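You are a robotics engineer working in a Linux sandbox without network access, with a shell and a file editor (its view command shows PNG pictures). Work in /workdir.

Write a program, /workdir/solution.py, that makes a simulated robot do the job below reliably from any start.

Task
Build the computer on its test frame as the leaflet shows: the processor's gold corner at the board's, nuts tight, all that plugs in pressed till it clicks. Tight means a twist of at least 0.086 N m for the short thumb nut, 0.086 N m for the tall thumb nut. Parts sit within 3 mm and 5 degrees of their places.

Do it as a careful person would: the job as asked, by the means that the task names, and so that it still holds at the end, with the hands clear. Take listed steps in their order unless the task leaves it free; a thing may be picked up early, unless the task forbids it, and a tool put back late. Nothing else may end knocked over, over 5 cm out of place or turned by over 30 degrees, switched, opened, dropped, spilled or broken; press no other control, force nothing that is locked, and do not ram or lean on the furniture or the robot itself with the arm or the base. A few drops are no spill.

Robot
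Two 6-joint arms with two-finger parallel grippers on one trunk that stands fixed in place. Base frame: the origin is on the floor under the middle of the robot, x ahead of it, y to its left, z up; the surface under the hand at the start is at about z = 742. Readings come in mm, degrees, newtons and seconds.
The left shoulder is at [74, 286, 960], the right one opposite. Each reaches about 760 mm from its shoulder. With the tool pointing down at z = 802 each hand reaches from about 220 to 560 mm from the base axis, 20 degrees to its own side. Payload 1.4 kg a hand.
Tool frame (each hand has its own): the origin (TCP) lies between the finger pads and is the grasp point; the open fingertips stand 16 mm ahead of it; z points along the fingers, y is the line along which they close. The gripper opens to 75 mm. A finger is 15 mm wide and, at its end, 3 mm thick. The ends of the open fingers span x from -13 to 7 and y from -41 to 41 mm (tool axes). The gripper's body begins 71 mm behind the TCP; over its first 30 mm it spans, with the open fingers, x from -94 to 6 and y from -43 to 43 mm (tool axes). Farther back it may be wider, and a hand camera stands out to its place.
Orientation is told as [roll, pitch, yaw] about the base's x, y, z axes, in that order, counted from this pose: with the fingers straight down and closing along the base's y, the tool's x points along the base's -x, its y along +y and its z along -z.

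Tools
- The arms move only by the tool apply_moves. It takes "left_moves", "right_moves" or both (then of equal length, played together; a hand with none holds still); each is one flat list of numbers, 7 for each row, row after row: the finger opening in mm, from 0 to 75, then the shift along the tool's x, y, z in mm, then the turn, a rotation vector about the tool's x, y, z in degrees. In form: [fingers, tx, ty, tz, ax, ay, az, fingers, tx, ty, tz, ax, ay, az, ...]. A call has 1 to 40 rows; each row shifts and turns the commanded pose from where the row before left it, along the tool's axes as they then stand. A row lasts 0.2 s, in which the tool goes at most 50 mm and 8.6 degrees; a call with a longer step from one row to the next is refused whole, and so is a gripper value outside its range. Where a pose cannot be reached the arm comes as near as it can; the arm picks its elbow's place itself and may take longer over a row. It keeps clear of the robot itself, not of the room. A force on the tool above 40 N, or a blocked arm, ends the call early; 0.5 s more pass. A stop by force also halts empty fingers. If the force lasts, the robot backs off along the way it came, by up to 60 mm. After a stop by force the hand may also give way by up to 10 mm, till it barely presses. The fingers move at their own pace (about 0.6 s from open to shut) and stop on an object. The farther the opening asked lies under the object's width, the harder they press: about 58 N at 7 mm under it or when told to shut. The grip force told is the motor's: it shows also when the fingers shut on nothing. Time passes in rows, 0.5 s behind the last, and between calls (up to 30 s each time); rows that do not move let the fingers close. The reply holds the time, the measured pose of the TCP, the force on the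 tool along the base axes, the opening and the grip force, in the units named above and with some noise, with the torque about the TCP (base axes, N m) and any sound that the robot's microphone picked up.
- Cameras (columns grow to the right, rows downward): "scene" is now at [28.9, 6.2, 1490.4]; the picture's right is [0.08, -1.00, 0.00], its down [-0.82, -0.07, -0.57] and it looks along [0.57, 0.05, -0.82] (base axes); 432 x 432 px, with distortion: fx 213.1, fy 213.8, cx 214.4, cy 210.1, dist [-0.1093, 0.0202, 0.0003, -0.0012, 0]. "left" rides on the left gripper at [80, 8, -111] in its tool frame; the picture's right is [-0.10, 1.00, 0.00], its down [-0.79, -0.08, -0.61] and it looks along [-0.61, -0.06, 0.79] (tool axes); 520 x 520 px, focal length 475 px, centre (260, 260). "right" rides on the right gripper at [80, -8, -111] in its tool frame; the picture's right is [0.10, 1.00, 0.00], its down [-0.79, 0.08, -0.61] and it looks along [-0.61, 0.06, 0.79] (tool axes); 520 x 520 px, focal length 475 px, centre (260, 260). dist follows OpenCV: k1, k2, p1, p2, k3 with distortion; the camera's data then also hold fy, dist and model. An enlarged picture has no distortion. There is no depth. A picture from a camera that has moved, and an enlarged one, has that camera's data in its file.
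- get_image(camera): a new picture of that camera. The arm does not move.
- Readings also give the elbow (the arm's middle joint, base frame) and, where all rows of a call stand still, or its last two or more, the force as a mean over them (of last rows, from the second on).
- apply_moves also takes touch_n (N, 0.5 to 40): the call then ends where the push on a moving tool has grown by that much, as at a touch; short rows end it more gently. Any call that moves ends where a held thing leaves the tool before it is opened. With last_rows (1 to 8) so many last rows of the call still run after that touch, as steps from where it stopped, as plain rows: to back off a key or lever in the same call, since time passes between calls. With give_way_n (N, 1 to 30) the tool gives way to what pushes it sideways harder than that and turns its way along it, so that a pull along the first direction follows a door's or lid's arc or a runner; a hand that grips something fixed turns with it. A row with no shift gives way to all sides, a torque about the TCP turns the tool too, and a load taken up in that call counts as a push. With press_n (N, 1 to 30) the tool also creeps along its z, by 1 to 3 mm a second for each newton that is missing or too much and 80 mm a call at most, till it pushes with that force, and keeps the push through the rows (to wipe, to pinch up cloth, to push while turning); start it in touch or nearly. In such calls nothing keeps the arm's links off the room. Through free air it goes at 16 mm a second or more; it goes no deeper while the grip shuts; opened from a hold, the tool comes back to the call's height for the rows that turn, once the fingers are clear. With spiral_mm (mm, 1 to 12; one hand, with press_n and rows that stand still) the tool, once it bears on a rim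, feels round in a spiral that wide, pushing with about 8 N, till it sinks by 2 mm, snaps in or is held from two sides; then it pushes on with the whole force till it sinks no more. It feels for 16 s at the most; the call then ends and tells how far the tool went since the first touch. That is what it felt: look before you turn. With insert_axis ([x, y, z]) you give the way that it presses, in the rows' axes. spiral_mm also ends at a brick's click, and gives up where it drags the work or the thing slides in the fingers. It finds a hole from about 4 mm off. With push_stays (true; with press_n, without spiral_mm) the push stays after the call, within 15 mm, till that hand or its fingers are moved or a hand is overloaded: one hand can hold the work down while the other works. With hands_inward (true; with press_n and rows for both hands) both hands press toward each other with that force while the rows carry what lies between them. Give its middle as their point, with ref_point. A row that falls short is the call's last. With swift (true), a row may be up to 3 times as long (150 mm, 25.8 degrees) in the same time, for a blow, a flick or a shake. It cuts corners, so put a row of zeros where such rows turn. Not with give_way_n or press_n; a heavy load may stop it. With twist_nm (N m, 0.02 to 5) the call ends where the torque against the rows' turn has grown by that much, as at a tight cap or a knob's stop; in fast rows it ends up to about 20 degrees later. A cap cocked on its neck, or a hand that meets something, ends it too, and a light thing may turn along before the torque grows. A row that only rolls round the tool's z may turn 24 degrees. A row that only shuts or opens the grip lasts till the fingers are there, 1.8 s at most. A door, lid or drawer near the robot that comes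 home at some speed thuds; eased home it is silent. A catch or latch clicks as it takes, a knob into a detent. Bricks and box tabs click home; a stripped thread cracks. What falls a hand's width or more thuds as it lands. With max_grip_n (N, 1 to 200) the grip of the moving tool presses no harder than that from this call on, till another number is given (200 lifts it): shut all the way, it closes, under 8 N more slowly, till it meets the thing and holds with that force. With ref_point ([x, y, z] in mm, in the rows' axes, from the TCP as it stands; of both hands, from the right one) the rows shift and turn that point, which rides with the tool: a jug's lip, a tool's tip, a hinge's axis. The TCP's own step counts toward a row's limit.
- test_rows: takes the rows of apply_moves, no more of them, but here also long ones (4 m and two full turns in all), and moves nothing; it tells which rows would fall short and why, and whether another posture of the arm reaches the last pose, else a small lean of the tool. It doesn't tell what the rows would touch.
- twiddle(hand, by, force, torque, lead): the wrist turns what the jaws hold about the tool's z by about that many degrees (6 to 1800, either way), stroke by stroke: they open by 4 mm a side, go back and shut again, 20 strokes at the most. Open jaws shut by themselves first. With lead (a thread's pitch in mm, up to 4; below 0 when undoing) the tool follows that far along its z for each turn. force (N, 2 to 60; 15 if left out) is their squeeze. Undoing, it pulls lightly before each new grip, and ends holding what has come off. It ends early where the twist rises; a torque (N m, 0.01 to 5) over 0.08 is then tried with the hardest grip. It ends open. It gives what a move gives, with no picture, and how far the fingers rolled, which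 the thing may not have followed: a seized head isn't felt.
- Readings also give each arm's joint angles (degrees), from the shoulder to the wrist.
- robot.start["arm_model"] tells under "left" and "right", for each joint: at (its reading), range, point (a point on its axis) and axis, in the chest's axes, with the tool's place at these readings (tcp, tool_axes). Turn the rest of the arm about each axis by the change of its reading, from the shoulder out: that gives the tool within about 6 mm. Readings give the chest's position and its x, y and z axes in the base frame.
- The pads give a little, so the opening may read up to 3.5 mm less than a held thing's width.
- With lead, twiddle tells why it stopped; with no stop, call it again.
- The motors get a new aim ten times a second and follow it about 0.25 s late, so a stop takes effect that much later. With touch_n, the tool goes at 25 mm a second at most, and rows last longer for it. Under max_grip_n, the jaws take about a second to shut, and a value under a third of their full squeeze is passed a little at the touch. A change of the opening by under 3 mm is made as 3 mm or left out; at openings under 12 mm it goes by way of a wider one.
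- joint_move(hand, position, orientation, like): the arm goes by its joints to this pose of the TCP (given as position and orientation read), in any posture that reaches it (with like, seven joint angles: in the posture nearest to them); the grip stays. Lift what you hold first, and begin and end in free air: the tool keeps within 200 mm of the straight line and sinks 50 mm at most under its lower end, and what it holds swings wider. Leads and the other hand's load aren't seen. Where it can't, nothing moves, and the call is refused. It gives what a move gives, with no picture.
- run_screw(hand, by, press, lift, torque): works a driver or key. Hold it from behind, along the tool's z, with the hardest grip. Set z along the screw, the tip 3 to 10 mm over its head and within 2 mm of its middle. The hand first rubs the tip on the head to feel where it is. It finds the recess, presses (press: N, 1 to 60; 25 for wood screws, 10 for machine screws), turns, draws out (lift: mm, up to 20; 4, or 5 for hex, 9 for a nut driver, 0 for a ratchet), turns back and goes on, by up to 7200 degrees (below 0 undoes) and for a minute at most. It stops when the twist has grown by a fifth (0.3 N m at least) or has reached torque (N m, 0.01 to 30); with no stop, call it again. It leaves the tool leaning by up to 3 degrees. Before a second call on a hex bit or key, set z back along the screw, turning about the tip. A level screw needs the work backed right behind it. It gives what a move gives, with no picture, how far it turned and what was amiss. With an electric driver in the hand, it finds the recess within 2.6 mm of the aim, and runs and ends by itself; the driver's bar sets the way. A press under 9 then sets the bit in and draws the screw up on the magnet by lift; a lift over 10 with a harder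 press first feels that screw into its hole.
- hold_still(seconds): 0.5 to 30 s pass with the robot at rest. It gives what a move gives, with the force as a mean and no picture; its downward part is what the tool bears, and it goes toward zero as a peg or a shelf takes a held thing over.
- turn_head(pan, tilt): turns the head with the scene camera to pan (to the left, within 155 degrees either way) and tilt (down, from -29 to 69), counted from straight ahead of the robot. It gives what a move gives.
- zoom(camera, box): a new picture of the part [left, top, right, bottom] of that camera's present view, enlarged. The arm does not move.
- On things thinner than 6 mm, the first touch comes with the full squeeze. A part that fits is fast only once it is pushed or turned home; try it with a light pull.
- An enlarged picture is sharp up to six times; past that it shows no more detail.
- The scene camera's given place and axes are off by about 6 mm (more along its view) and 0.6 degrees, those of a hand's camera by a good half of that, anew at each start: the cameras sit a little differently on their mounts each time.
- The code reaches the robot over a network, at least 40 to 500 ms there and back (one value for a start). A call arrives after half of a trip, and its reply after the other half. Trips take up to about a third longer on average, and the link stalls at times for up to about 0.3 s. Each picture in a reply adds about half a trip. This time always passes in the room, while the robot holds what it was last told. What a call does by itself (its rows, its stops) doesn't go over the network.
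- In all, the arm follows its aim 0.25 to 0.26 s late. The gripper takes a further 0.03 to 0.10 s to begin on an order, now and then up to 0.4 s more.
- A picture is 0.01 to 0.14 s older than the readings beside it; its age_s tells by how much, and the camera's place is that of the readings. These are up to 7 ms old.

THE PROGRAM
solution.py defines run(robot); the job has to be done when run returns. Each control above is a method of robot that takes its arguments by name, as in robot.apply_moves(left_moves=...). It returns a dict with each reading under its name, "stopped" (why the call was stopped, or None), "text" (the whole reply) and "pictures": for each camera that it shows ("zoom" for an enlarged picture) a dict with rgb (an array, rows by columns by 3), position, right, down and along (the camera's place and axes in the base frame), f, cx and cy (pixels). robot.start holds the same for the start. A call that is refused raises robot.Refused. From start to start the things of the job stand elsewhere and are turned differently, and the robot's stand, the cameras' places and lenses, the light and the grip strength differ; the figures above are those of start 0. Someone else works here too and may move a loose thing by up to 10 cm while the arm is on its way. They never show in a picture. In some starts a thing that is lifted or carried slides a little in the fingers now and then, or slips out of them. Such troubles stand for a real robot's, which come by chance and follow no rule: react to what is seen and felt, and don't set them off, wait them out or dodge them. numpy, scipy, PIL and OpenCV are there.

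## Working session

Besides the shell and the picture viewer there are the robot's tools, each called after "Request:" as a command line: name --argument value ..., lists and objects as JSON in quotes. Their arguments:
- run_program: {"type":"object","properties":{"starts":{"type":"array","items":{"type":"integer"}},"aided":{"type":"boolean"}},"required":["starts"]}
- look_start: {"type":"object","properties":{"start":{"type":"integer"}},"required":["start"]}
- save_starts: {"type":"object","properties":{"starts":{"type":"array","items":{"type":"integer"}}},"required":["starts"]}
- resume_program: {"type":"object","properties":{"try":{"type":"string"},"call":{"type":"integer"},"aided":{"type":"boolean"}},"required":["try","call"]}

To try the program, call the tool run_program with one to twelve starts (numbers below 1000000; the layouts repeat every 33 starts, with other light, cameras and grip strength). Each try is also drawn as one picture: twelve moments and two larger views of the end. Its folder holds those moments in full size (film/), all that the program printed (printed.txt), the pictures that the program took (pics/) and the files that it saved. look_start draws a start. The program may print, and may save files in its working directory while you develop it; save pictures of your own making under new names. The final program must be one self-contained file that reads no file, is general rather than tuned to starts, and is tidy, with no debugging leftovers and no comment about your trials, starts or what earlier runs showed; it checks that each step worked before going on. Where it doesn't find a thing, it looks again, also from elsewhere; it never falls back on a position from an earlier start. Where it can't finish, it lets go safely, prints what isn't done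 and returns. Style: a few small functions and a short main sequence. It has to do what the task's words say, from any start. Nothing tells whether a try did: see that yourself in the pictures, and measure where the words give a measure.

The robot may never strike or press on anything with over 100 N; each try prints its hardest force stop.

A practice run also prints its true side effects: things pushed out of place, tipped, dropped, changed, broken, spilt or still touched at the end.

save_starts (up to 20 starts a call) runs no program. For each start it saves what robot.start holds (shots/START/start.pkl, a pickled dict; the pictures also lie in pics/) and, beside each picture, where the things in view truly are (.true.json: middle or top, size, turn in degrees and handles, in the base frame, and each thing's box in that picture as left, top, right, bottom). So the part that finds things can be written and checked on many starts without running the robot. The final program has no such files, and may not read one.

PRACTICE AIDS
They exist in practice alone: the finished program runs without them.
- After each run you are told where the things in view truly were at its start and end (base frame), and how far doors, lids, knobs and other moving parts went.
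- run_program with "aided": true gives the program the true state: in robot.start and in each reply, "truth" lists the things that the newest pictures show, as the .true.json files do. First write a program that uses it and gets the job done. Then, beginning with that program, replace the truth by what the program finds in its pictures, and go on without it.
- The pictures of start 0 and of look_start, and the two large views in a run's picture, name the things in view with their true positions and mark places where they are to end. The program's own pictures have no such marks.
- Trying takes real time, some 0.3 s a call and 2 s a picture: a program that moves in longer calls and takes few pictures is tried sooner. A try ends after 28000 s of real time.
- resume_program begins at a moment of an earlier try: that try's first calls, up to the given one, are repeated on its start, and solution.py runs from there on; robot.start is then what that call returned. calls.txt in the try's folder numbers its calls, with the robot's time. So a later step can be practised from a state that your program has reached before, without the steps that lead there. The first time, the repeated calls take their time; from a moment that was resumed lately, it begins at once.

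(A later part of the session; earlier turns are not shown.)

```bash
cd /workdir && cat src/30_vision.py src/40_kin.py src/50_world.py
```

```text
# ---------------------------------------------------------------- seeing: shapes fitted to the edges in pictures

class View:
    """A picture with its camera's pose."""

    def __init__(self, picture, pose=None):
        u, _, v = np.linalg.svd(np.stack([picture[k] for k in ('right', 'down', 'along')], 1))
        self.told = shift(*picture['position'])
        self.told[:3, :3] = u @ v
        self.pose = self.told if pose is None else pose
        self.f, self.centre = picture['f'], np.array([picture['cx'], picture['cy']]) + PIXEL
        self.rgb = cv2.GaussianBlur(np.float32(picture['rgb']), (0, 0), .7)
        self.size = np.array(self.rgb.shape[1::-1])

    def project(self, points):
        p = (points - self.pose[:3, 3]) @ self.pose[:3, :3]
        return self.centre + self.f * p[..., :2] / np.maximum(p[..., 2:], 1.), p[..., 2]

    def rays(self, pixels):
        flat = (np.asarray(pixels) - self.centre) / self.f
        return np.concatenate([flat, np.ones_like(flat[..., :1])], -1) @ self.pose[:3, :3].T

    def on_level(self, pixels, z):
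        rays = self.rays(pixels)
        return self.pose[:3, 3] + rays * (z - self.pose[2, 3]) / rays[..., 2:]

    def shows(self, pixels, margin=2):
        return ((pixels > margin) & (pixels < self.size - 1 - margin)).all(-1)


PIXEL = -.5


def read_at(image, pixels):
    return cv2.remap(image, np.float32(pixels), None, cv2.INTER_LINEAR, borderMode=cv2.BORDER_REPLICATE)


def cast(view, scene, pixels):
    """Depth, number of the body and colour that the scene, a list of (solids, pose), shows at these pixels."""
    rays = view.rays(pixels)
    nearness, owner, colour = np.zeros(len(rays)), np.full(len(rays), -1), np.zeros((len(rays), 3))
    for number, (solids, pose) in enumerate(scene):
        eye, local = apply(inv(pose), view.pose[:3, 3]), rays @ pose[:3, :3]
        corners, depth = view.project(apply(pose, [solid.box for solid in solids]))
        low, high, cut = corners.min(1), corners.max(1), depth.min(1) <= 1
        overlaps = ((low <= pixels.max(0)) & (high >= pixels.min(0))).all(1)
        for k in np.flatnonzero((depth.max(1) > 1) & (cut | overlaps)):
            solid, (u, v) = solids[k], pixels.T
            chosen = np.flatnonzero(cut[k] | (u >= low[k, 0]) & (u <= high[k, 0]) & (v >= low[k, 1]) & (v <= high[k, 1]))
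            side = solid.planes[:, :3] @ eye + solid.planes[:, 3] + 1e-9
            if not len(chosen) or side.max() < 0:
                continue
            w = -(solid.planes[:, :3] / side[:, None]) @ local[chosen].T
            front = w[side > 0]
            hit = front.min(0) > np.maximum(w[side < 0].max(0), nearness[chosen])
            up = (solid.planes[side > 0, :3] @ pose[2, :3])[front[:, hit].argmin(0)]
            chosen = chosen[hit]
            nearness[chosen], owner[chosen] = front[:, hit].min(0), number
            colour[chosen] = solid.colour * (.7 + .3 * up[:, None])
    return 1 / np.maximum(nearness, 1e-5), owner, colour


def outline(view, bodies, others=(), spacing=5.):
    """Points on the bodies' visible edges, with each edge's normal in the picture and the colours on both sides."""
    ends, who = [], []
    for number, (solids, pose) in enumerate(bodies):
        eye = apply(inv(pose), view.pose[:3, 3])
        for solid in solids:
            edge = solid.points[solid.edges]
            front = (solid.faces * (eye - edge[:, :1])).sum(2) > 0
            sharp = (solid.faces[:, 0] * solid.faces[:, 1]).sum(1) < .7
            keep = (front[:, 0] != front[:, 1]) | (front[:, 0] & sharp)
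            ends.append(apply(pose, edge[keep]))
            who += [number] * keep.sum()
    ends, who = np.concatenate(ends), np.array(who)
    depth = np.maximum(view.project(ends)[1].mean(1), 60)
    count = np.cumsum(norm(ends[:, 1] - ends[:, 0], axis=1) * view.f / depth / spacing)
    marks = np.arange(.5, count[-1])
    index = np.searchsorted(count, marks)
    part = 1 - (count[index] - marks) / np.diff(count, prepend=0)[index]
    along = ends[index, 1] - ends[index, 0]
    points = ends[index, 0] + part[:, None] * along
    pixels, depth = view.project(points)
    tangent = view.project(points + .1 * unit(along))[0] - pixels
    keep = view.shows(pixels) & (depth > 20) & (norm(tangent, axis=1) > .03 * view.f / np.maximum(depth, 20))
    if not keep.any():
        return np.zeros((0, 3)), np.zeros((0, 2)), np.zeros((2, 0, 3)), np.zeros(0, bool)
    points, pixels, depth, who = points[keep], pixels[keep], depth[keep], who[index][keep]
    normals = unit(tangent[keep])[:, ::-1] * [1, -1]
    far, owner, colour = (v.reshape(2, len(points), *v.shape[1:]) for v in cast(
        view, list(bodies) + list(others), np.concatenate([pixels - 1.2 * normals, pixels + 1.2 * normals])))
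    slack = 1 + 6 * depth / view.f
    hidden = (far < depth - 3 * slack).any(0) | ((owner != who) & (owner >= 0) & (far < depth - slack)).any(0)
    keep = ~hidden & ((owner == who) & (abs(far - depth) < 3 * slack)).any(0) & (norm(colour[1] - colour[0], axis=1) > 8)
    known = (owner >= 0).all(0)
    return points[keep], normals[keep], colour[:, keep], known[keep]


def edge_evidence(view, pixels, normals, colours, known, reach):
    """Along each normal, the offsets of the picture's edges and how well each suits the expected colours."""
    offsets = np.arange(-reach - 2., reach + 3)
    strip = read_at(view.rgb, pixels[:, None] + offsets[:, None] * normals[:, None])
    change = (strip[:, 2:] - strip[:, :-2]) / (12 + (strip[:, 2:] + strip[:, :-2]).mean(2, keepdims=True) * .06)
    expected = unit(colours[1] - colours[0])[:, None]
    size, fitting = norm(change, axis=2), (change * expected).sum(2)
    strength = np.where(known[:, None], np.maximum(.7 * fitting + .3 * size, .25 * size), size)
    before, here, after = strength[:, :-2], strength[:, 1:-1], strength[:, 2:]
    peak = (here > before) & (here >= after)
    fine = .5 * (after - before) / np.maximum(2 * here - before - after, 1e-6)
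    return offsets[2:-2] + peak * fine, peak * here ** 2 / (here ** 2 + .5)


def slopes(view, points, normals, pivot):
    """How far each edge moves in the picture per mm of shift and per degree of turn about the pivot."""
    pixels, depth = view.project(points)
    push = np.c_[view.f * normals, -((pixels - view.centre) * normals).sum(1)] / depth[:, None] @ view.pose[:3, :3].T
    return np.c_[push, np.radians(np.cross(points - pivot, push))]


def fit(view, bodies, others, pivot, spread, reaches, start, spacing):
    """The motion about the pivot that lays the bodies on their edges, its information matrix and each edge's support.

    The spread is the covariance of that motion beforehand."""
    prior = inv(spread)
    total, information, support = np.zeros(6) if start is None else start, prior, np.zeros(0)
    for reach in reaches:
        motion = about(pivot, total)
        points, normals, colours, known = outline(view, [(s, motion @ p) for s, p in bodies], others, spacing)
        if len(points) < 5:
            return total, prior, np.zeros(0)
        slope = slopes(view, points, normals, pivot + total[:3])
        offsets, quality = edge_evidence(view, view.project(points)[0], normals, colours, known, reach)
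        step, rows = np.zeros(6), np.arange(len(points))
        for width in np.geomspace(reach * .7, max(1., reach / 5), 8):
            weight = quality / (1 + ((offsets - (slope @ step)[:, None]) / width) ** 2) ** 2
            best = weight.argmax(1)
            support = weight[rows, best]
            weighted = slope.T * support / (width ** 2 * max(2, len(rows) / 100))
            information = weighted @ slope + prior
            step = np.linalg.solve(information, weighted @ offsets[rows, best] - prior @ total)
        total = np.r_[total[:3] + step[:3], turn_of(turn(*step[3:]) @ turn(*total[3:]))]
    return total, information, support


def orientation_field(view, blur):
    """Per pixel, the doubled angle of the edge there as a vector that is the longer the clearer the edge."""
    gx, gy = (cv2.Sobel(view.rgb, cv2.CV_32F, *d) / (48 + .24 * view.rgb.mean(2, keepdims=True)) for d in ((1, 0), (0, 1)))
    xx, yy, xy = (gx * gx).sum(2), (gy * gy).sum(2), (gx * gy).sum(2)
    return cv2.GaussianBlur(np.dstack([xx - yy, 2 * xy]) / (xx + yy + 1)[..., None], (0, 0), blur)


def colour_match(seen, expected):
    """From 0 to 1, how well colours agree when light and shade are allowed for."""
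    seen, expected = np.log(seen + 25), np.log(expected + 25)
    gap = seen - expected
    level = gap.mean(-1)
    return np.exp(-((gap - level[..., None]) ** 2).sum(-1) / .12 - level ** 2 / .5)


def slide(field, pixels, weights, reach):
    """The mean of weights times field over the pixels, for every shift of them by up to reach."""
    padded = np.pad(field, ((reach, reach), (reach, reach), (0, 0)))
    total = np.zeros((2 * reach + 1, 2 * reach + 1), np.float32)
    for (u, v), w in zip(np.rint(pixels).astype(int), np.float32(weights)):
        total += padded[v:v + 2 * reach + 1, u:u + 2 * reach + 1] @ w
    return total / max(len(pixels), 1)


def candidates(view, points, normals, pivot, spread, reach, count):
    """The likeliest motions about the pivot, from sliding and turning these edges over the picture."""
    field, found = orientation_field(view, 2.), []
    slope = np.concatenate([slopes(view, points, np.tile(d, (len(points), 1)), pivot) for d in np.eye(2)])
    gain = np.linalg.solve(slope.T @ slope / len(slope) + inv(spread), slope.T / len(slope))
    pixels = view.project(points)[0]
    notch = np.degrees(6 / max(norm(pixels - pixels.mean(0), axis=1).mean(), 30))
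    turns = int(min(2.5 * spread[5, 5] ** .5, 180) / notch + .5)
    for yaw in notch * np.arange(-turns, turns + 1):
        motion = about(points.mean(0), np.r_[0, 0, 0, 0, 0, yaw])
        pixels = view.project(apply(motion, points))[0]
        seen = view.shows(pixels)
        x, y = (normals[seen] @ turn(z=-yaw * view.pose[2, 2])[:2, :2]).T
        score = slide(field, pixels[seen], np.c_[x * x - y * y, 2 * x * y], reach)
        for v, u in np.argwhere((score == cv2.dilate(score, np.ones((9, 9)))) & (score > max(.6 * score.max(), 0))):
            step = gain @ np.repeat([u - reach, v - reach], len(points)) + np.r_[apply(motion, pivot) - pivot, 0, 0, yaw]
            found.append((score[v, u] * (1 - .3 * np.hypot(u - reach, v - reach) ** 2 / reach ** 2), step))
    return [step for _, step in sorted(found, key=lambda f: -f[0])[:count]]


def locate(view, bodies, others, pivot, spread):
    """Like fit, with a search first where the bodies may be more than a few pixels from where they are expected."""
    points, normals, _, _ = outline(view, bodies, others)
    if len(points) < 6:
        return np.zeros(6), inv(spread), np.zeros(0)
    every = slice(None, None, 1 + len(points) // 250)
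    slope = slopes(view, points[every], normals[every], pivot)
    reach = int(min(2.8 * np.percentile((slope @ spread * slope).sum(1), 90) ** .5, 110))
    starts = [None] + (candidates(view, points[every], normals[every], pivot, spread, reach, 3) if reach > 8 else [])
    spacing = np.clip(len(points) / 30, 2.5, 7)
    tries = [fit(view, bodies, others, pivot, spread, (8, 5), start, spacing) for start in starts]
    best = max(tries, key=lambda t: t[2].sum() / max(len(t[2]), 3.5 * len(points) / spacing) - .003 * t[0] @ inv(spread) @ t[0])
    return fit(view, bodies, others, pivot, spread, (4, 3), best[0], min(spacing, 4))


# ---------------------------------------------------------------- the arms' geometry

SIDE = {'left': 1, 'right': -1}
RANGES = np.array([[-148, 173], [-88, 118], [25, 172], [-88, 88], [2, 178], [-118, 118]])
STIFFNESS = np.array([80, 80, 80, 12, 10, 10])  # N m per radian


def joints_for(side, poses):
    """The six joint angles that put the tool at a pose (or at each of many); the arm is stretched out where it is too far."""
    s, x, y, z = SIDE[side], poses[..., :3, 0], poses[..., :3, 1], poses[..., :3, 2]
    wrist = poses[..., :3, 3] - 166.4 * z - 44 * x - [60, 300 * s, 960]
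    heading = np.arctan2(wrist[..., 1], wrist[..., 0])
    ahead = unit(wrist * [1, 1, 0])
    pitch = np.arctan2((z * ahead).sum(-1), z[..., 2]) % (2 * np.pi)
    r, h = (wrist * ahead).sum(-1) - 20 - 73.8 * np.sin(pitch), wrist[..., 2] - 73.8 * np.cos(pitch)
    bend = np.arccos(np.clip((r * r + h * h - 264 ** 2 - 252.2 ** 2) / (2 * 264 * 252.2), -1, np.cos(np.radians(12))))
    shoulder = np.arctan2(r, h) - np.arctan2(252.2 * np.sin(bend), 264 + 252.2 * np.cos(bend))
    elbow = bend + np.radians(13.76)
    k = np.cos(pitch)[..., None] * ahead - np.sin(pitch)[..., None] * Z
    sway = np.arcsin(np.clip(np.cross(ahead, z)[..., 2], -1, 1))
    return np.degrees(np.stack([-s * heading, shoulder, elbow, pitch - shoulder - elbow, np.pi / 2 + s * sway,
                                s * np.arctan2((k * y).sum(-1), (k * x).sum(-1))], -1))


def strain(joints):
    """A cost that grows as the joints near the ends of their ranges; infinite where they leave no room for corrections."""
    room = np.minimum(joints - RANGES[:, 0], RANGES[:, 1] - joints)
    return np.where(room.min(-1) < 4, np.inf, (6 / np.maximum(room, 4) ** 2 * [4, 4, 30, 4, 4, 4]).sum(-1))


def chain(side, joints):
    """The tool's pose at these joint angles, and each joint's place and axis."""
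    s = SIDE[side]
    pose, places, axes = shift(60, 300 * s, 960), [], []
    for offset, axis, angle in zip((0 * X, 20 * X, 264 * Z, 245 * Z - 60 * X, 73.8 * Z, 0 * X),
                                   (-s * Z, Y, Y, Y, -s * X, -s * Z), joints - np.array([0, 0, 0, 0, 90, 0])):
        pose = pose @ shift(*offset)
        places.append(pose[:3, 3])
        axes.append(pose[:3, :3] @ axis)
        pose = pose @ turn(*axis * angle)
    return pose @ shift(44, 0, 166.4), np.array(places), np.array(axes)


def jacobian(side, joints, point=None):
    """Shift of the point (mm) and turn (degrees) per degree of each joint."""
    pose, places, axes = chain(side, joints)
    return np.c_[np.radians(np.cross(axes, (pose[:3, 3] if point is None else point) - places)), axes].T


# ---------------------------------------------------------------- what is where: one Kalman filter over things, hands and cameras

def lever(point, pivot):
    """Restates a small motion about a point as one about the pivot."""
    matrix = np.eye(6)
    matrix[:3, 3:] = np.radians(np.cross(np.eye(3), pivot - point)).T
    return matrix


def both(pose):
    return np.kron(np.eye(2), pose[:3, :3])


class Thing:
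    """A shape whose pose is known, within some doubt, in the axes of the thing that carries it."""

    def __init__(self, world, name, solids, parent=None, local=None, doubt=(0,) * 6):
        self.world, self.name, self.solids = world, name, solids
        self.parent, self.local = parent, np.eye(4) if local is None else local
        self.states = world.admit(self, doubt)

    def base(self):
        return self.parent.pose() if self.parent else np.eye(4)

    def pose(self):
        return self.base() @ self.local

    def place(self):
        return self.pose()[:3, 3]

    def levers(self, pivot):
        """How the thing moves about the pivot with each of the filter's states."""
        matrix = self.parent.levers(pivot) if self.parent else np.zeros((6, len(self.world.doubt)))
        matrix[:, self.states] += lever(self.place(), pivot) @ both(self.base())
        return matrix

    def correct(self, change):
        self.local = about(self.local[:3, 3], change[self.states]) @ self.local

    def loosen(self, doubt, axes=None, pivot=None):
        """Adds doubt: mm and degrees along the axes of a pose (the base's if none), about a pivot (the thing's origin)."""
        spread = both(self.base()).T @ (np.eye(6) if pivot is None else lever(pivot, self.place()))
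        spread = spread @ both(np.eye(4) if axes is None else axes) * doubt
        self.world.doubt[self.states, self.states] += spread @ spread.T

    def settle(self, parent, local, doubt):
        """Forgets where the thing was and takes it to be at this pose on the parent."""
        self.parent, self.local = parent, local
        self.world.doubt[self.states] = self.world.doubt[:, self.states] = 0
        self.loosen(doubt, self.pose())

    def hand_to(self, parent):
        """From now on the thing, where it is, moves with this parent (None: it stands on the table)."""
        pose, change = self.pose(), np.eye(len(self.world.doubt))
        relative = self.levers(pose[:3, 3]) - (parent.levers(pose[:3, 3]) if parent else 0)
        self.parent = parent
        self.local = inv(self.base()) @ pose
        change[self.states] = both(self.base()).T @ relative
        self.world.doubt = change @ self.world.doubt @ change.T

    def bodies(self):
        return [(self.solids, self.pose())] if self.solids else []

    def rides_on(self, other):
        return self is other or bool(self.parent) and self.parent.rides_on(other)


class Hand(Thing):
    """A gripper. Its pose is the reading, corrected for errors of the tool, the joints, the stand and for passing play."""

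    PLAY = np.array([1.4, 1.4, 1.4, .25, .25, .25])

    def __init__(self, world, side):
        super().__init__(world, side, None, doubt=np.r_[[2] * 3, [1.5] * 3, [.6, 1, 1, 2.5, 1.5, 2], [4] * 3, [.4] * 3, self.PLAY])
        self.side, self.shoulder = side, np.array([60, 300 * SIDE[side], 960.])
        self.errors, self.gap, self.joints = np.zeros((4, 6)), 75., None
        self.camera = Thing(world, side, None, self, MOUNT[side], (3, 1.7, 3.7, .3, .3, .3))

    def take(self, reading):
        """Takes in a new reading; the farther the arm has gone, the less of its play is as it was."""
        if self.joints is not None:
            keep = np.exp(-norm(step_to(chain(self.side, self.joints)[0], reading) * [1, 1, 1, 3, 3, 3]) / 250)
            doubt, play = self.world.doubt, slice(self.states.stop - 6, self.states.stop)
            self.errors[3] *= keep
            doubt[play] *= keep
            doubt[:, play] *= keep
            doubt[play, play] += np.diag(self.PLAY ** 2 * (1 - keep ** 2))
        self.joints = joints_for(self.side, reading)
        self.local = self.pose_at(self.joints)

    def pose_at(self, joints):
        tool, offsets, stand, play = self.errors
        pose = about(self.shoulder, stand) @ chain(self.side, joints + offsets)[0] @ about(0 * Z, tool)
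        return about(pose[:3, 3], play) @ pose

    def joints_at(self, poses):
        """What the joints will read when the tool truly is at a pose, or at each of many."""
        tool, offsets, stand, play = self.errors
        plain = inv(about(0 * Z, play)) @ poses
        plain[..., :3, 3] = poses[..., :3, 3] - play[:3]
        return joints_for(self.side, inv(about(self.shoulder, stand)) @ plain @ inv(about(0 * Z, tool))) - offsets

    def levers(self, pivot):
        matrix = np.zeros((6, len(self.world.doubt)))
        matrix[:, self.states] = lever(self.place(), pivot) @ np.hstack(
            [both(self.local), jacobian(self.side, self.joints), lever(self.shoulder, self.place()), np.eye(6)])
        return matrix

    def correct(self, change):
        self.errors += change[self.states].reshape(4, 6)
        self.local = self.pose_at(self.joints)

    def bodies(self):
        return gripper(self.local, self.gap)


class World:
    FLOOR = np.diag([.15, .15, .15, .05, .05, .05]) ** 2

    def __init__(self):
        self.things, self.doubt = [], np.zeros((0, 0))

    def admit(self, thing, doubt):
        known = len(self.doubt)
        self.doubt = np.pad(self.doubt, (0, len(doubt)))
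        self.doubt[known:, known:] = np.diag(np.square(doubt))
        self.things.append(thing)
        return slice(known, len(self.doubt))

    def bodies(self, without=()):
        return [body for thing in self.things if thing not in without for body in thing.bodies()]

    def spread(self, thing, other, pivot):
        """The levers and the covariance of one thing's motion against another's."""
        levers = thing.levers(pivot) - other.levers(pivot)
        return levers, levers @ self.doubt @ levers.T + self.FLOOR

    def learn(self, levers, spread, motion, information):
        gain = self.doubt @ levers.T @ inv(spread)
        self.doubt = self.doubt - gain @ (spread - inv(information)) @ gain.T
        self.doubt = (self.doubt + self.doubt.T) / 2
        for thing in self.things:
            thing.correct(gain @ motion)

    def observe(self, view, camera, things, least=.33, bodies=None):
        """Fits these things, as one, to the view and learns from it if their edges are there. Gives the edges' support."""
        view.pose, pivot = camera.pose(), things[0].place()
        levers, spread = self.spread(things[0], camera, pivot)
        bodies = bodies or [body for thing in things for body in thing.bodies()]
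        motion, information, support = locate(view, bodies, self.bodies(things), pivot, spread)
        if len(support) < 12 or support.mean() < least:
            return 0. if len(support) >= 12 else None
        self.learn(levers, spread, motion, information)
        view.pose = camera.pose()
        return support.mean()
```

```bash
cd /workdir && cat src/55_search.py src/57_room.py src/60_arm.py src/65_bench.py src/70_find.py
```

```text
# ---------------------------------------------------------------- searching for things whose place is not known

def mosaic(pictures, pose):
    """One view made of enlarged pictures of one camera."""
    views = [View(picture, np.eye(4)) for picture in pictures]
    corners = np.concatenate([view.rays([(0, 0), view.size - 1])[:, :2] for view in views]) * views[0].f
    low, high = corners.min(0), corners.max(0)
    grid = np.stack(np.meshgrid(*map(np.arange, low, high)), -1) / views[0].f
    rgb = np.zeros((*grid.shape[:2], 3), np.uint8)
    for view, picture in zip(views, pictures):
        pixels = view.centre + view.f * grid
        rgb[view.shows(pixels, 0)] = read_at(picture['rgb'], pixels)[view.shows(pixels, 0)]
    return View({**pictures[0], 'rgb': rgb, 'cx': -low[0] - PIXEL, 'cy': -low[1] - PIXEL}, pose)


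def find_mat(view):
    """The pose of the mat's front left corner."""
    points = np.stack(np.meshgrid(np.arange(100, 800, 2.), np.arange(-800, 800, 2.), TABLE_TOP, indexing='ij'), -1)[:, :, 0]
    red, green, blue = np.moveaxis(read_at(view.rgb, view.project(points)[0]), 2, 0)
    mask = cv2.morphologyEx(np.uint8((blue > 1.35 * red + 5) & (green > 1.2 * red)), cv2.MORPH_OPEN, np.ones((2, 2)))
    front = np.flatnonzero(mask.sum(1) > 60)[0]
    filled = mask[front:front + MAT_DEPTH // 2].sum(0) > 12
    right = np.convolve(2. * filled - 1 + filled, np.ones(MAT_WIDTH // 2), 'valid').argmax()
    return shift(points[front, 0, 0], points[0, right, 1] + MAT_WIDTH, TABLE_TOP)


def skin(solids):
    """Points on a shape's surface, their normals times their weights, and their colours."""
    random, found = np.random.default_rng(0), []
    for solid in solids:
        hull = ConvexHull(solid.points)
        corners = solid.points[hull.simplices]
        area = np.cumsum(norm(np.cross(corners[:, 1] - corners[:, 0], corners[:, 2] - corners[:, 0]), axis=1) / 2)
        count = int(area[-1] ** .5 * min(2.5, 8 / len(solids) + .3)) + 1
        face = np.searchsorted(area, (np.arange(count) + .5) / count * area[-1])
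        points = (random.dirichlet(np.ones(3), count)[..., None] * corners[face]).sum(1)
        found.append(np.c_[points, hull.equations[face, :3], np.tile([area[-1] / count, *solid.colour], (count, 1))])
    found = np.concatenate(found)
    found = found[distance_to(solids, found[:, :3] + .03 * found[:, 3:6]) > 0]
    colours, which = np.unique(found[:, 7:], axis=0, return_inverse=True)
    weights = found[:, 6] / np.bincount(which, found[:, 6])[which] ** .6
    return found[:, :3], found[:, 3:6] * weights[:, None], colours[which]


class Evidence:
    """Tells how much better than the known scene a shape in some pose explains a view's colours."""

    def __init__(self, view, scene):
        self.view, self.gains = view, {}
        pixels = np.stack(np.meshgrid(*(np.arange(0., n, 2) for n in view.size)), -1)
        self.depth, owner, colour = (v.reshape(*pixels.shape[:2], *v.shape[1:]) for v in cast(view, scene, pixels.reshape(-1, 2)))
        seen = view.rgb[::2, ::2]
        light = (colour.sum(2) > 300) & (colour[..., 2] > 150) & (seen.sum(2) > 0)
        self.seen = seen * np.median(colour[light].sum(1) / seen[light].sum(1)) if light.sum() > 99 else seen
        self.explained = np.where(seen.sum(2) == 0, 1, np.where(owner < 0, .5, colour_match(self.seen, colour)))
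        mm, grey = view.f / np.median(self.depth[owner >= 0]), np.log(view.rgb.mean(2) + 25)
        stripes = cv2.GaussianBlur(abs(grey - cv2.GaussianBlur(grey, (0, 0), 1.5 * mm)), (0, 0), 1.5 * mm)[::2, ::2]
        stripes = cv2.morphologyEx(stripes, cv2.MORPH_OPEN, np.ones((int(8 * mm) | 1,) * 2))
        self.explained /= 1 + light * (stripes / .06) ** 4

    def gain(self, colour):
        if tuple(colour) not in self.gains:
            self.gains[tuple(colour)] = np.float32(colour_match(self.seen, colour * .9) - self.explained)
        return self.gains[tuple(colour)]

    def cells(self, pixels):
        return tuple(np.moveaxis(np.int32(np.clip(pixels[..., ::-1] / 2 + .5, 0, np.array(self.depth.shape) - 1)), -1, 0))

    def suggests(self, solids, points, radius):
        """Whether there is some unexplained colour of the shape round each point."""
        pixels, depth = self.view.project(points)
        gain = np.max([self.gain(solid.colour) for solid in solids], 0).clip(0)
        width = int(radius * self.view.f / max(np.median(depth), 100)) + 1
        return self.view.shows(pixels) & (cv2.blur(gain, (width, width))[self.cells(pixels)] > .1)

    def score(self, surface, pose, places):
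        """The gain on the surface, less what is left of its colours just outside, and the weight in sight; for each place."""
        points, normals, colours = apply(pose, surface[0]), surface[1] @ pose[:3, :3].T, surface[2]
        sight = unit(self.view.pose[:3, 3] - places.mean(0) - pose[:3, 3])
        across = np.linalg.svd(sight[None])[2][1:]
        rim = ConvexHull(points @ across.T).vertices
        outside = points[rim] + 3.5 * unit((points[rim] - points.mean(0)) @ across.T) @ across
        weights = (normals @ sight).clip(0)
        gained, weighed = np.zeros((2, len(places)))
        for colour in np.unique(colours[weights > 0], axis=0):
            chosen = (colours == colour).all(1) & (weights > 0)
            pixels, depth = self.view.project(places[:, None] + points[chosen])
            cells = self.cells(pixels)
            seen = self.view.shows(pixels) & (depth < self.depth[cells] + 4)
            gained += (self.gain(colour)[cells] * seen) @ weights[chosen]
            weighed += (.4 + .6 * seen) @ weights[chosen]
            left = self.gain(colour)[self.cells(self.view.project(places[:, None] + outside)[0])].clip(0).mean(1)
            gained -= left * weights[chosen].sum() * (np.ptp(points, axis=0).max() < 200)
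        return np.array([gained, weighed])


def seek(evidence, scene, solids, poses, places, doubt, tries=6):
    """Tries the shape in each pose at each place and fits the likeliest to the edges. Gives (merit, pose), best first."""
    surface, found = skin(solids), []
    patch = np.unique(places[:, :2] // 150, axis=0, return_inverse=True)[1]
    patches = [places[patch == k] for k in range(patch.max() + 1)]

    def merit(pose, places):
        gained, weighed = sum(e.score(surface, pose, places) for e in evidence)
        return gained / np.maximum(weighed, 1e-6)

    table, places = np.array([np.concatenate([merit(pose, p) for p in patches]) for pose in poses]), np.concatenate(patches)
    for _ in range(tries):
        best, place = np.unravel_index(table.argmax(), table.shape)
        alike = np.array([norm(turn_of(pose @ inv(poses[best]))) < 3 * doubt[5] for pose in poses])
        table[np.ix_(alike, norm(places - places[place], axis=1) < 2.5 * doubt[0])] = -1
        pose, spread, supports = shift(*places[place]) @ poses[best], np.diag(np.square(doubt)), []
        for view in [e.view for e in evidence]:
            pivot = apply(pose, surface[0].mean(0))
            motion, information, support = locate(view, [(solids, pose)], scene, pivot, spread)
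            pose, spread = about(pivot, motion) @ pose, inv(information)
            supports += list(support)
        found.append((merit(pose, np.zeros((1, 3)))[0] * sum(supports) / (len(supports) + 5), pose))
    return sorted(found, key=lambda f: -f[0])


def grid(x0, x1, y0, y1, step, z=0.):
    return np.stack(np.meshgrid(np.arange(x0, x1, step), np.arange(y0, y1, step), z), -1).reshape(-1, 3)


# ---------------------------------------------------------------- room to move

FINGER_DOTS = [dots([solid], spacing) for solid, spacing in zip(FINGER, (4, 10, 20))]
BODY_DOTS = dots(PALM + WRIST, 22)


def hand_dots(gap):
    """Points on the gripper in three groups, from the fingertips back."""
    tips, middle, roots = (np.r_[p + gap / 2 * Y, p * [1, -1, 1] - gap / 2 * Y] for p in FINGER_DOTS)
    return tips, middle, np.r_[roots, BODY_DOTS]


class Heights:
    """The height of everything on the table, as a map; whatever clears it can also be lifted straight up."""

    CORNER, CELL, SHAPE = np.array([0, -800]), 1.25, (680, 1280)

    def __init__(self, bodies):
        self.maps = {0: np.full(self.SHAPE, TABLE_TOP - 30, np.float32)}
        for points in sorted((apply(pose, s.points) for solids, pose in bodies for s in solids), key=lambda p: p[:, 2].max()):
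            corners = cv2.convexHull(np.int32((points[:, :2] - self.CORNER)[:, ::-1] / self.CELL * 16))
            cv2.fillConvexPoly(self.maps[0], corners, float(points[:, 2].max()), shift=4)

    def at(self, points, margin=0):
        """The greatest height within the margin of each point; with a margin below 0, the least."""
        if margin not in self.maps:
            disc = cv2.getStructuringElement(cv2.MORPH_ELLIPSE, (2 * round(abs(margin) / self.CELL) + 1,) * 2)
            self.maps[margin] = (cv2.dilate if margin > 0 else cv2.erode)(self.maps[0], disc)
        cells = np.clip((points[..., :2] - self.CORNER) / self.CELL + .5, 0, np.array(self.SHAPE) - 1).astype(int)
        return self.maps[margin][cells[..., 0], cells[..., 1]]

    def headroom(self, poses, points, margin):
        """For each pose, how far the points, taken that much wider, are above everything."""
        moved = np.float32(points) @ np.float32(poses[:, :3, :3]).transpose(0, 2, 1) + np.float32(poses[:, None, :3, 3])
        return (moved[..., 2] - self.at(moved, margin)).min(1)

    def squeeze(self, poses, gap):
        """For each pose, a cost for how little room the gripper has there; infinite where it would touch."""
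        cost = np.zeros(len(poses))
        for points, margins, least in zip(hand_dots(gap), ((1.3, 4), (4, 9), (9, 18)), (.4, 2, 4)):
            free = np.flatnonzero(np.isfinite(cost))
            room = self.headroom(poses[free], points, margins[0])
            cost[free] += np.where(room < least, np.inf, least / np.maximum(room, least))
            free = free[room >= least]
            cost[free] += .7 * (self.headroom(poses[free], points, margins[1]) < 0)
        return cost


# ---------------------------------------------------------------- moving the arms

class Trouble(Exception):
    """A step did not go as planned."""


class Arm(Hand):
    """A hand that can be moved. Its aim is the commanded joints, its bias how far the aim has to lead them in free air."""

    def __init__(self, bench, side):
        super().__init__(bench.world, side)
        self.bench, self.load, self.opening, self.bias = bench, None, 75., np.zeros(6)
        self.read(bench.robot.start)
        self.aim = self.joints

    def read(self, reply):
        reading = shift(*reply[self.side + '_position'])
        reading[:3, :3] = Rotation.from_euler('xyz', reply[self.side + '_orientation'], degrees=True).as_matrix() * [-1, 1, -1]
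        self.take(reading)
        self.gap, self.force = reply[self.side + '_finger_gap'], np.array(reply[self.side + '_contact_force'])

    def steps(self, aims):
        """The aims with enough between them that each is one row from the one before."""
        found, last = [], self.aim
        for aim in aims:
            step = jacobian(self.side, last) @ (aim - last)
            count = int(max(norm(step[:3]) / 40, norm(step[3:]) / 7.5, abs(aim - last).max() / 12)) + 1
            found += list(np.linspace(last, aim, count + 1)[1:])
            last = aim
        return found

    def rows(self, aims):
        poses = [chain(self.side, aim)[0] for aim in [self.aim, *aims]]
        steps = [inv(a) @ b for a, b in zip(poses, poses[1:])]
        return [round(float(v), 4) for step in steps for v in (self.opening, *step[:3, 3], *turn_of(step))]

    def follow(self, aims, **options):
        return self.bench.play({self: self.steps(aims)}, **options)

    def grip(self, opening, **options):
        self.opening = opening
        return self.follow([self.aim], **options)

    def line(self, pose):
        """The joints along the straight way to a pose."""
        step = step_to(self.pose(), pose)
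        count = int(max(norm(step[:3]) / 15, norm(step[3:]) / 5)) + 1
        return self.joints_at(np.array([about(self.place(), step * (k + 1) / count) @ self.pose() for k in range(count)]))

    def glide(self, pose, trust=.6, **options):
        """Goes straight to a pose and, as far as the way is trusted to be free, learns the bias from where the arm stops."""
        reply = self.follow(self.line(pose) + self.bias, **options)
        self.bias += trust * (np.clip(self.aim - self.joints, -5, 5) - self.bias)
        return reply

    def reach(self, pose, within, point=0 * Z, tries=5):
        """Glides to a pose until a point of the tool is within so many mm of its place, or twice that in height."""
        for _ in range(tries):
            self.glide(pose)
            if norm((apply(pose, point) - apply(self.pose(), point)) * [1, 1, .5]) < within:
                return True
        return False

    def route(self, pose):
        """The joints on a way up, over everything and down to a pose."""
        goal, heights = self.joints_at(pose), self.bench.heights(self.load)
        points = np.concatenate(hand_dots(self.opening if not self.load else self.gap)
                                + ((apply(self.load.local, self.load.kind.dots),) if self.load else ()))
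        poses = np.array([self.pose_at(q) for q in np.linspace(self.joints, goal, int(abs(goal - self.joints).max() / 3) + 3)])
        height = poses[:, 2, 3] + np.maximum(20 - heights.headroom(poses, points, 18), 0)
        poses[:, 2, 3] = np.minimum(np.maximum.accumulate(height), np.maximum.accumulate(height[::-1])[::-1])
        over = self.joints_at(poses)
        over = np.r_[over[:1], over[:-1:2], over[-1:], over[-1:]]
        down = [shift(z=z) @ pose for z in np.arange(0, poses[-1, 2, 3] - pose[2, 3] + 1, 25)[::-1]]
        return np.clip(np.r_[self.line(poses[0]), over, self.joints_at(np.array(down))], RANGES[:, 0], RANGES[:, 1])

    def travel(self, pose):
        self.follow(self.route(pose) + self.bias)
        self.bias = np.clip(self.aim - self.joints, -5, 5)
        if self.load:
            self.load.loosen((.5, .1, .5, .3, 1, .3), self.pose(), self.place())

    def park(self):
        pose = shift(150, 520 * SIDE[self.side], 1000) @ turn(z=40 * SIDE[self.side]) @ OVER
        if norm(pose[:3, 3] - self.place()) > 40:
            self.travel(pose)

    def lead(self, force, point):
        """How far the aim has to lead the joints for the hand to push with a force at a point."""
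        return np.degrees(np.degrees(jacobian(self.side, self.joints, point)[:3]).T @ force / 1000 / STIFFNESS)


# ---------------------------------------------------------------- the bench: the robot and all that it knows

class Part(Thing):
    """One part of the computer. It has no shape in the world while it is not known where it is."""

    def __init__(self, world, kind):
        super().__init__(world, kind.name, None)
        self.kind, self.stray, self.fitted = kind, True, False

    def put(self, parent, local, doubt, stray=False):
        self.settle(parent, local, doubt)
        self.solids, self.stray = self.kind.solids, stray

    def middle(self):
        return apply(self.pose(), self.kind.middle)


class Bench:
    def __init__(self, robot):
        self.robot, self.world = robot, World()
        self.arms = [Arm(self, side) for side in SIDE]
        self.head, self.lens, self.table, self.frame, *self.trays = (
            Thing(self.world, name, None) for name in ('head', 'lens', 'table', 'frame', 'left tray', 'right tray'))
        Thing(self.world, 'chest', CHEST)
        self.parts = [Part(self.world, kind) for kind in [kind for kind, _ in LEFT_HOMES + RIGHT_HOMES] + STRAYS]
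        self.board, self.sounds = self.parts[0], ''

    def call(self, name, **arguments):
        reply = getattr(self.robot, name)(**arguments)
        for arm in self.arms if 'left_position' in reply else ():
            arm.read(reply)
        return reply

    def play(self, aims, **options):
        """Leads one arm or both through their aims. Where the robot stops early or falls short, this raises Trouble."""
        count = max(map(len, aims.values()))
        aims = {arm: list(way) + [way[-1]] * (count - len(way)) for arm, way in aims.items()}
        for first in range(0, count, 40):
            rows = {arm.side + '_moves': arm.rows(way[first:first + 40]) for arm, way in aims.items()}
            reply = self.call('apply_moves', **rows, **options)
            failed = reply['stopped'] or 'out of reach' in reply['text']
            for arm, way in aims.items():
                arm.aim = arm.joints if failed else way[first:first + 40][-1]
            if failed:
                raise Trouble(reply['stopped'] or 'a pose was out of reach')
        return reply

    def heights(self, *without):
        return Heights(self.world.bodies([*without, *self.arms]))

    def picture(self, arm=None, points=None):
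        """A view of a hand's camera (the head's if none), enlarged round these points if there are any."""
        name, camera = (arm.side, arm.camera) if arm else ('scene', self.head)
        if points is None:
            view = View(self.call('get_image', camera=name)['pictures'][name])
        else:
            view = View(self.call('zoom', camera=name, box=self.box_round(name, camera, points))['pictures']['zoom'])
        if arm:
            arm.take(view.told @ inv(MOUNT[name]))
        view.pose = camera.pose()
        return view

    def pixels_of(self, name, camera, points):
        lens, local = self.robot.start['pictures'][name], apply(inv(camera.pose()), points)
        flat, (k1, k2, *_) = local[:, :2] / np.maximum(local[:, 2:], 1), lens.get('dist', (0, 0))
        square = (flat ** 2).sum(1, keepdims=True)
        return [lens['cx'], lens['cy']] + lens['f'] * flat * (1 + k1 * square + k2 * square ** 2), len(lens['rgb'])

    def box_round(self, name, camera, points):
        pixels, size = self.pixels_of(name, camera, points)
        pixels = pixels.clip(0, size)
        half = np.clip(np.ptp(pixels, axis=0).max() / 2 + size / 25, size / 10, size / 2)
        centre = np.clip((pixels.min(0) + pixels.max(0)) / 2, half, size - half)
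        return [float(v) for v in np.r_[centre - half, centre + half]]

    def landmarks(self):
        return [thing for thing in (self.board, self.frame, *self.trays) if thing.solids and not isinstance(thing.parent, Arm)]

    def orient(self, view, camera, least=150):
        """Learns from the large things in a view where its camera is, and where they are."""
        hands = [body for arm in self.arms for body in arm.bodies()]
        for thing in self.landmarks():
            if len(outline(view, thing.bodies(), hands)[0]) > least:
                self.world.observe(view, camera, [thing])

    def look(self, arm):
        view = self.picture(arm)
        self.orient(view, arm.camera)
        return view

    def examine(self, arm, part, around=()):
        """Fits a part to an enlarged picture of it and of the points around it. Tells whether it is there."""
        view = self.picture(arm, np.r_[apply(part.pose(), part.kind.points), np.reshape(around, (-1, 3))])
        camera = arm.camera if arm else self.head
        if len(around):
            self.orient(view, camera, 60)
        return bool(self.world.observe(view, camera, [part]))

    def overview(self):
        """A sharp view of the whole table from the head."""
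        (low, high), pictures = np.sort(self.pixels_of('scene', self.head, grid(165, 790, -580, 600, 20, TABLE_TOP))[0], 0)[[0, -1]], []
        size = len(self.robot.start['pictures']['scene']['rgb'])
        side = max(size / 6, (high[1] - low[1]) / 2 + 4)
        for left in np.linspace(low[0], high[0] - side, int((high[0] - low[0]) / (side - 8)) + 1).clip(0, size - side):
            for top in (low[1], high[1] - side):
                box = [float(v) for v in (left, top, left + side, top + side)]
                pictures.append(self.call('zoom', camera='scene', box=box)['pictures']['zoom'])
        return mosaic(pictures, self.head.pose())


# ---------------------------------------------------------------- finding the things

def survey(bench):
    """With the arms aside, finds the mat, the trays with what stands on them, the frame and the stray parts."""
    bench.call('turn_head', pan=0, tilt=60)
    bench.head.settle(None, bench.picture().told, (5, 5, 8, .6, .6, .6))
    for arm in bench.arms:
        arm.park()
    view = bench.overview()
    bench.table.solids, bench.table.local = TABLE, find_mat(view)
    x, y = bench.table.place()[:2]
    for thing, solids, homes, turns, places in (
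            (bench.trays[0], LEFT_TRAY, LEFT_HOMES, range(-110, -69, 5), grid(x + 150, x + 450, y - 260, y - 20, 8, 748)),
            (bench.trays[1], RIGHT_TRAY, RIGHT_HOMES, range(-110, -69, 3), grid(x + 100, x + 360, y - 740, y - 480, 6, 748)),
            (bench.frame, FRAME, [], range(0, 360, 5), grid(x + 80, x + 400, y - 580, y - 240, 10, 749))):
        scene, whole = bench.world.bodies(), solids + sum((placed(home, kind.solids) for kind, home in homes), [])
        merit, pose = seek([Evidence(view, scene)], scene, whole, [turn(z=a) for a in turns], places, (6, 6, 4, .5, .5, 2.5), 3)[0]
        if merit < .06:
            raise Trouble(f'the {thing.name} is not in sight')
        thing.solids = solids
        thing.settle(None, shift(*view.on_level(view.project(pose[:3, 3])[0], places[0, 2])) @ turn(z=yaw_of(pose)), (4, 4, .3, .05, .05, 1))
        bench.world.observe(view, bench.head, [thing], .2, [(whole, thing.pose())])
        for kind, home in homes:
            part = next(part for part in bench.parts if part.kind is kind and not part.solids)
            part.put(thing, home, (1, 1, .3, .1, .1, .5) if kind in (BOARD, PROCESSOR) else (.7, 1, .4, .7, 2.5, 1))
    bench.orient(view, bench.head)
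    bench.table.local = find_mat(view)
    for part in bench.parts:
        if not part.solids:
            spot(bench, part, [view])


def spot(bench, part, views, near=None, within=0):
    """Searches the views for a part that lies or stands on the mat, or near a point. Tells whether it is found."""
    kind, part.solids, (x, y, _) = part.kind, None, bench.table.place()
    scene, size = bench.world.bodies(), norm(np.ptp(kind.points, axis=0))
    places = grid(x, x + MAT_DEPTH, y - MAT_WIDTH, y + 18, max(size / 18, 3))
    places = places if near is None else places[norm((places - near)[:, :2], axis=1) < within]
    places[:, 2] = Heights([body for thing in bench.landmarks() for body in thing.bodies()]).at(places, -9).clip(TABLE_TOP)
    evidence = [Evidence(view, scene) for view in views]
    places = places[np.any([e.suggests(kind.solids, places + min(size / 4, 25) * Z, size / 4) for e in evidence], 0)]
    if not len(places):
        return False
    poses = [turn(z=a) @ rest for rest in kind.rests
             for a in np.arange(0, 360 / len(kind.turns) if abs(rest[2, 2]) > .9 else 360, min(20, 700 / size))]
    found = seek(evidence, scene, kind.solids, poses, places, (*[max(size / 35, 2.5)] * 2, 2, *[max(200 / size, 4 * (size < 150))] * 2, min(15, 500 / size)))
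    merit, pose = found[0]
    if merit > .12:
        part.put(None, pose, (1.5, 1.5, 1.5, 3, 3, 3), stray=True)
    bench.found = found
    return merit > .12
```

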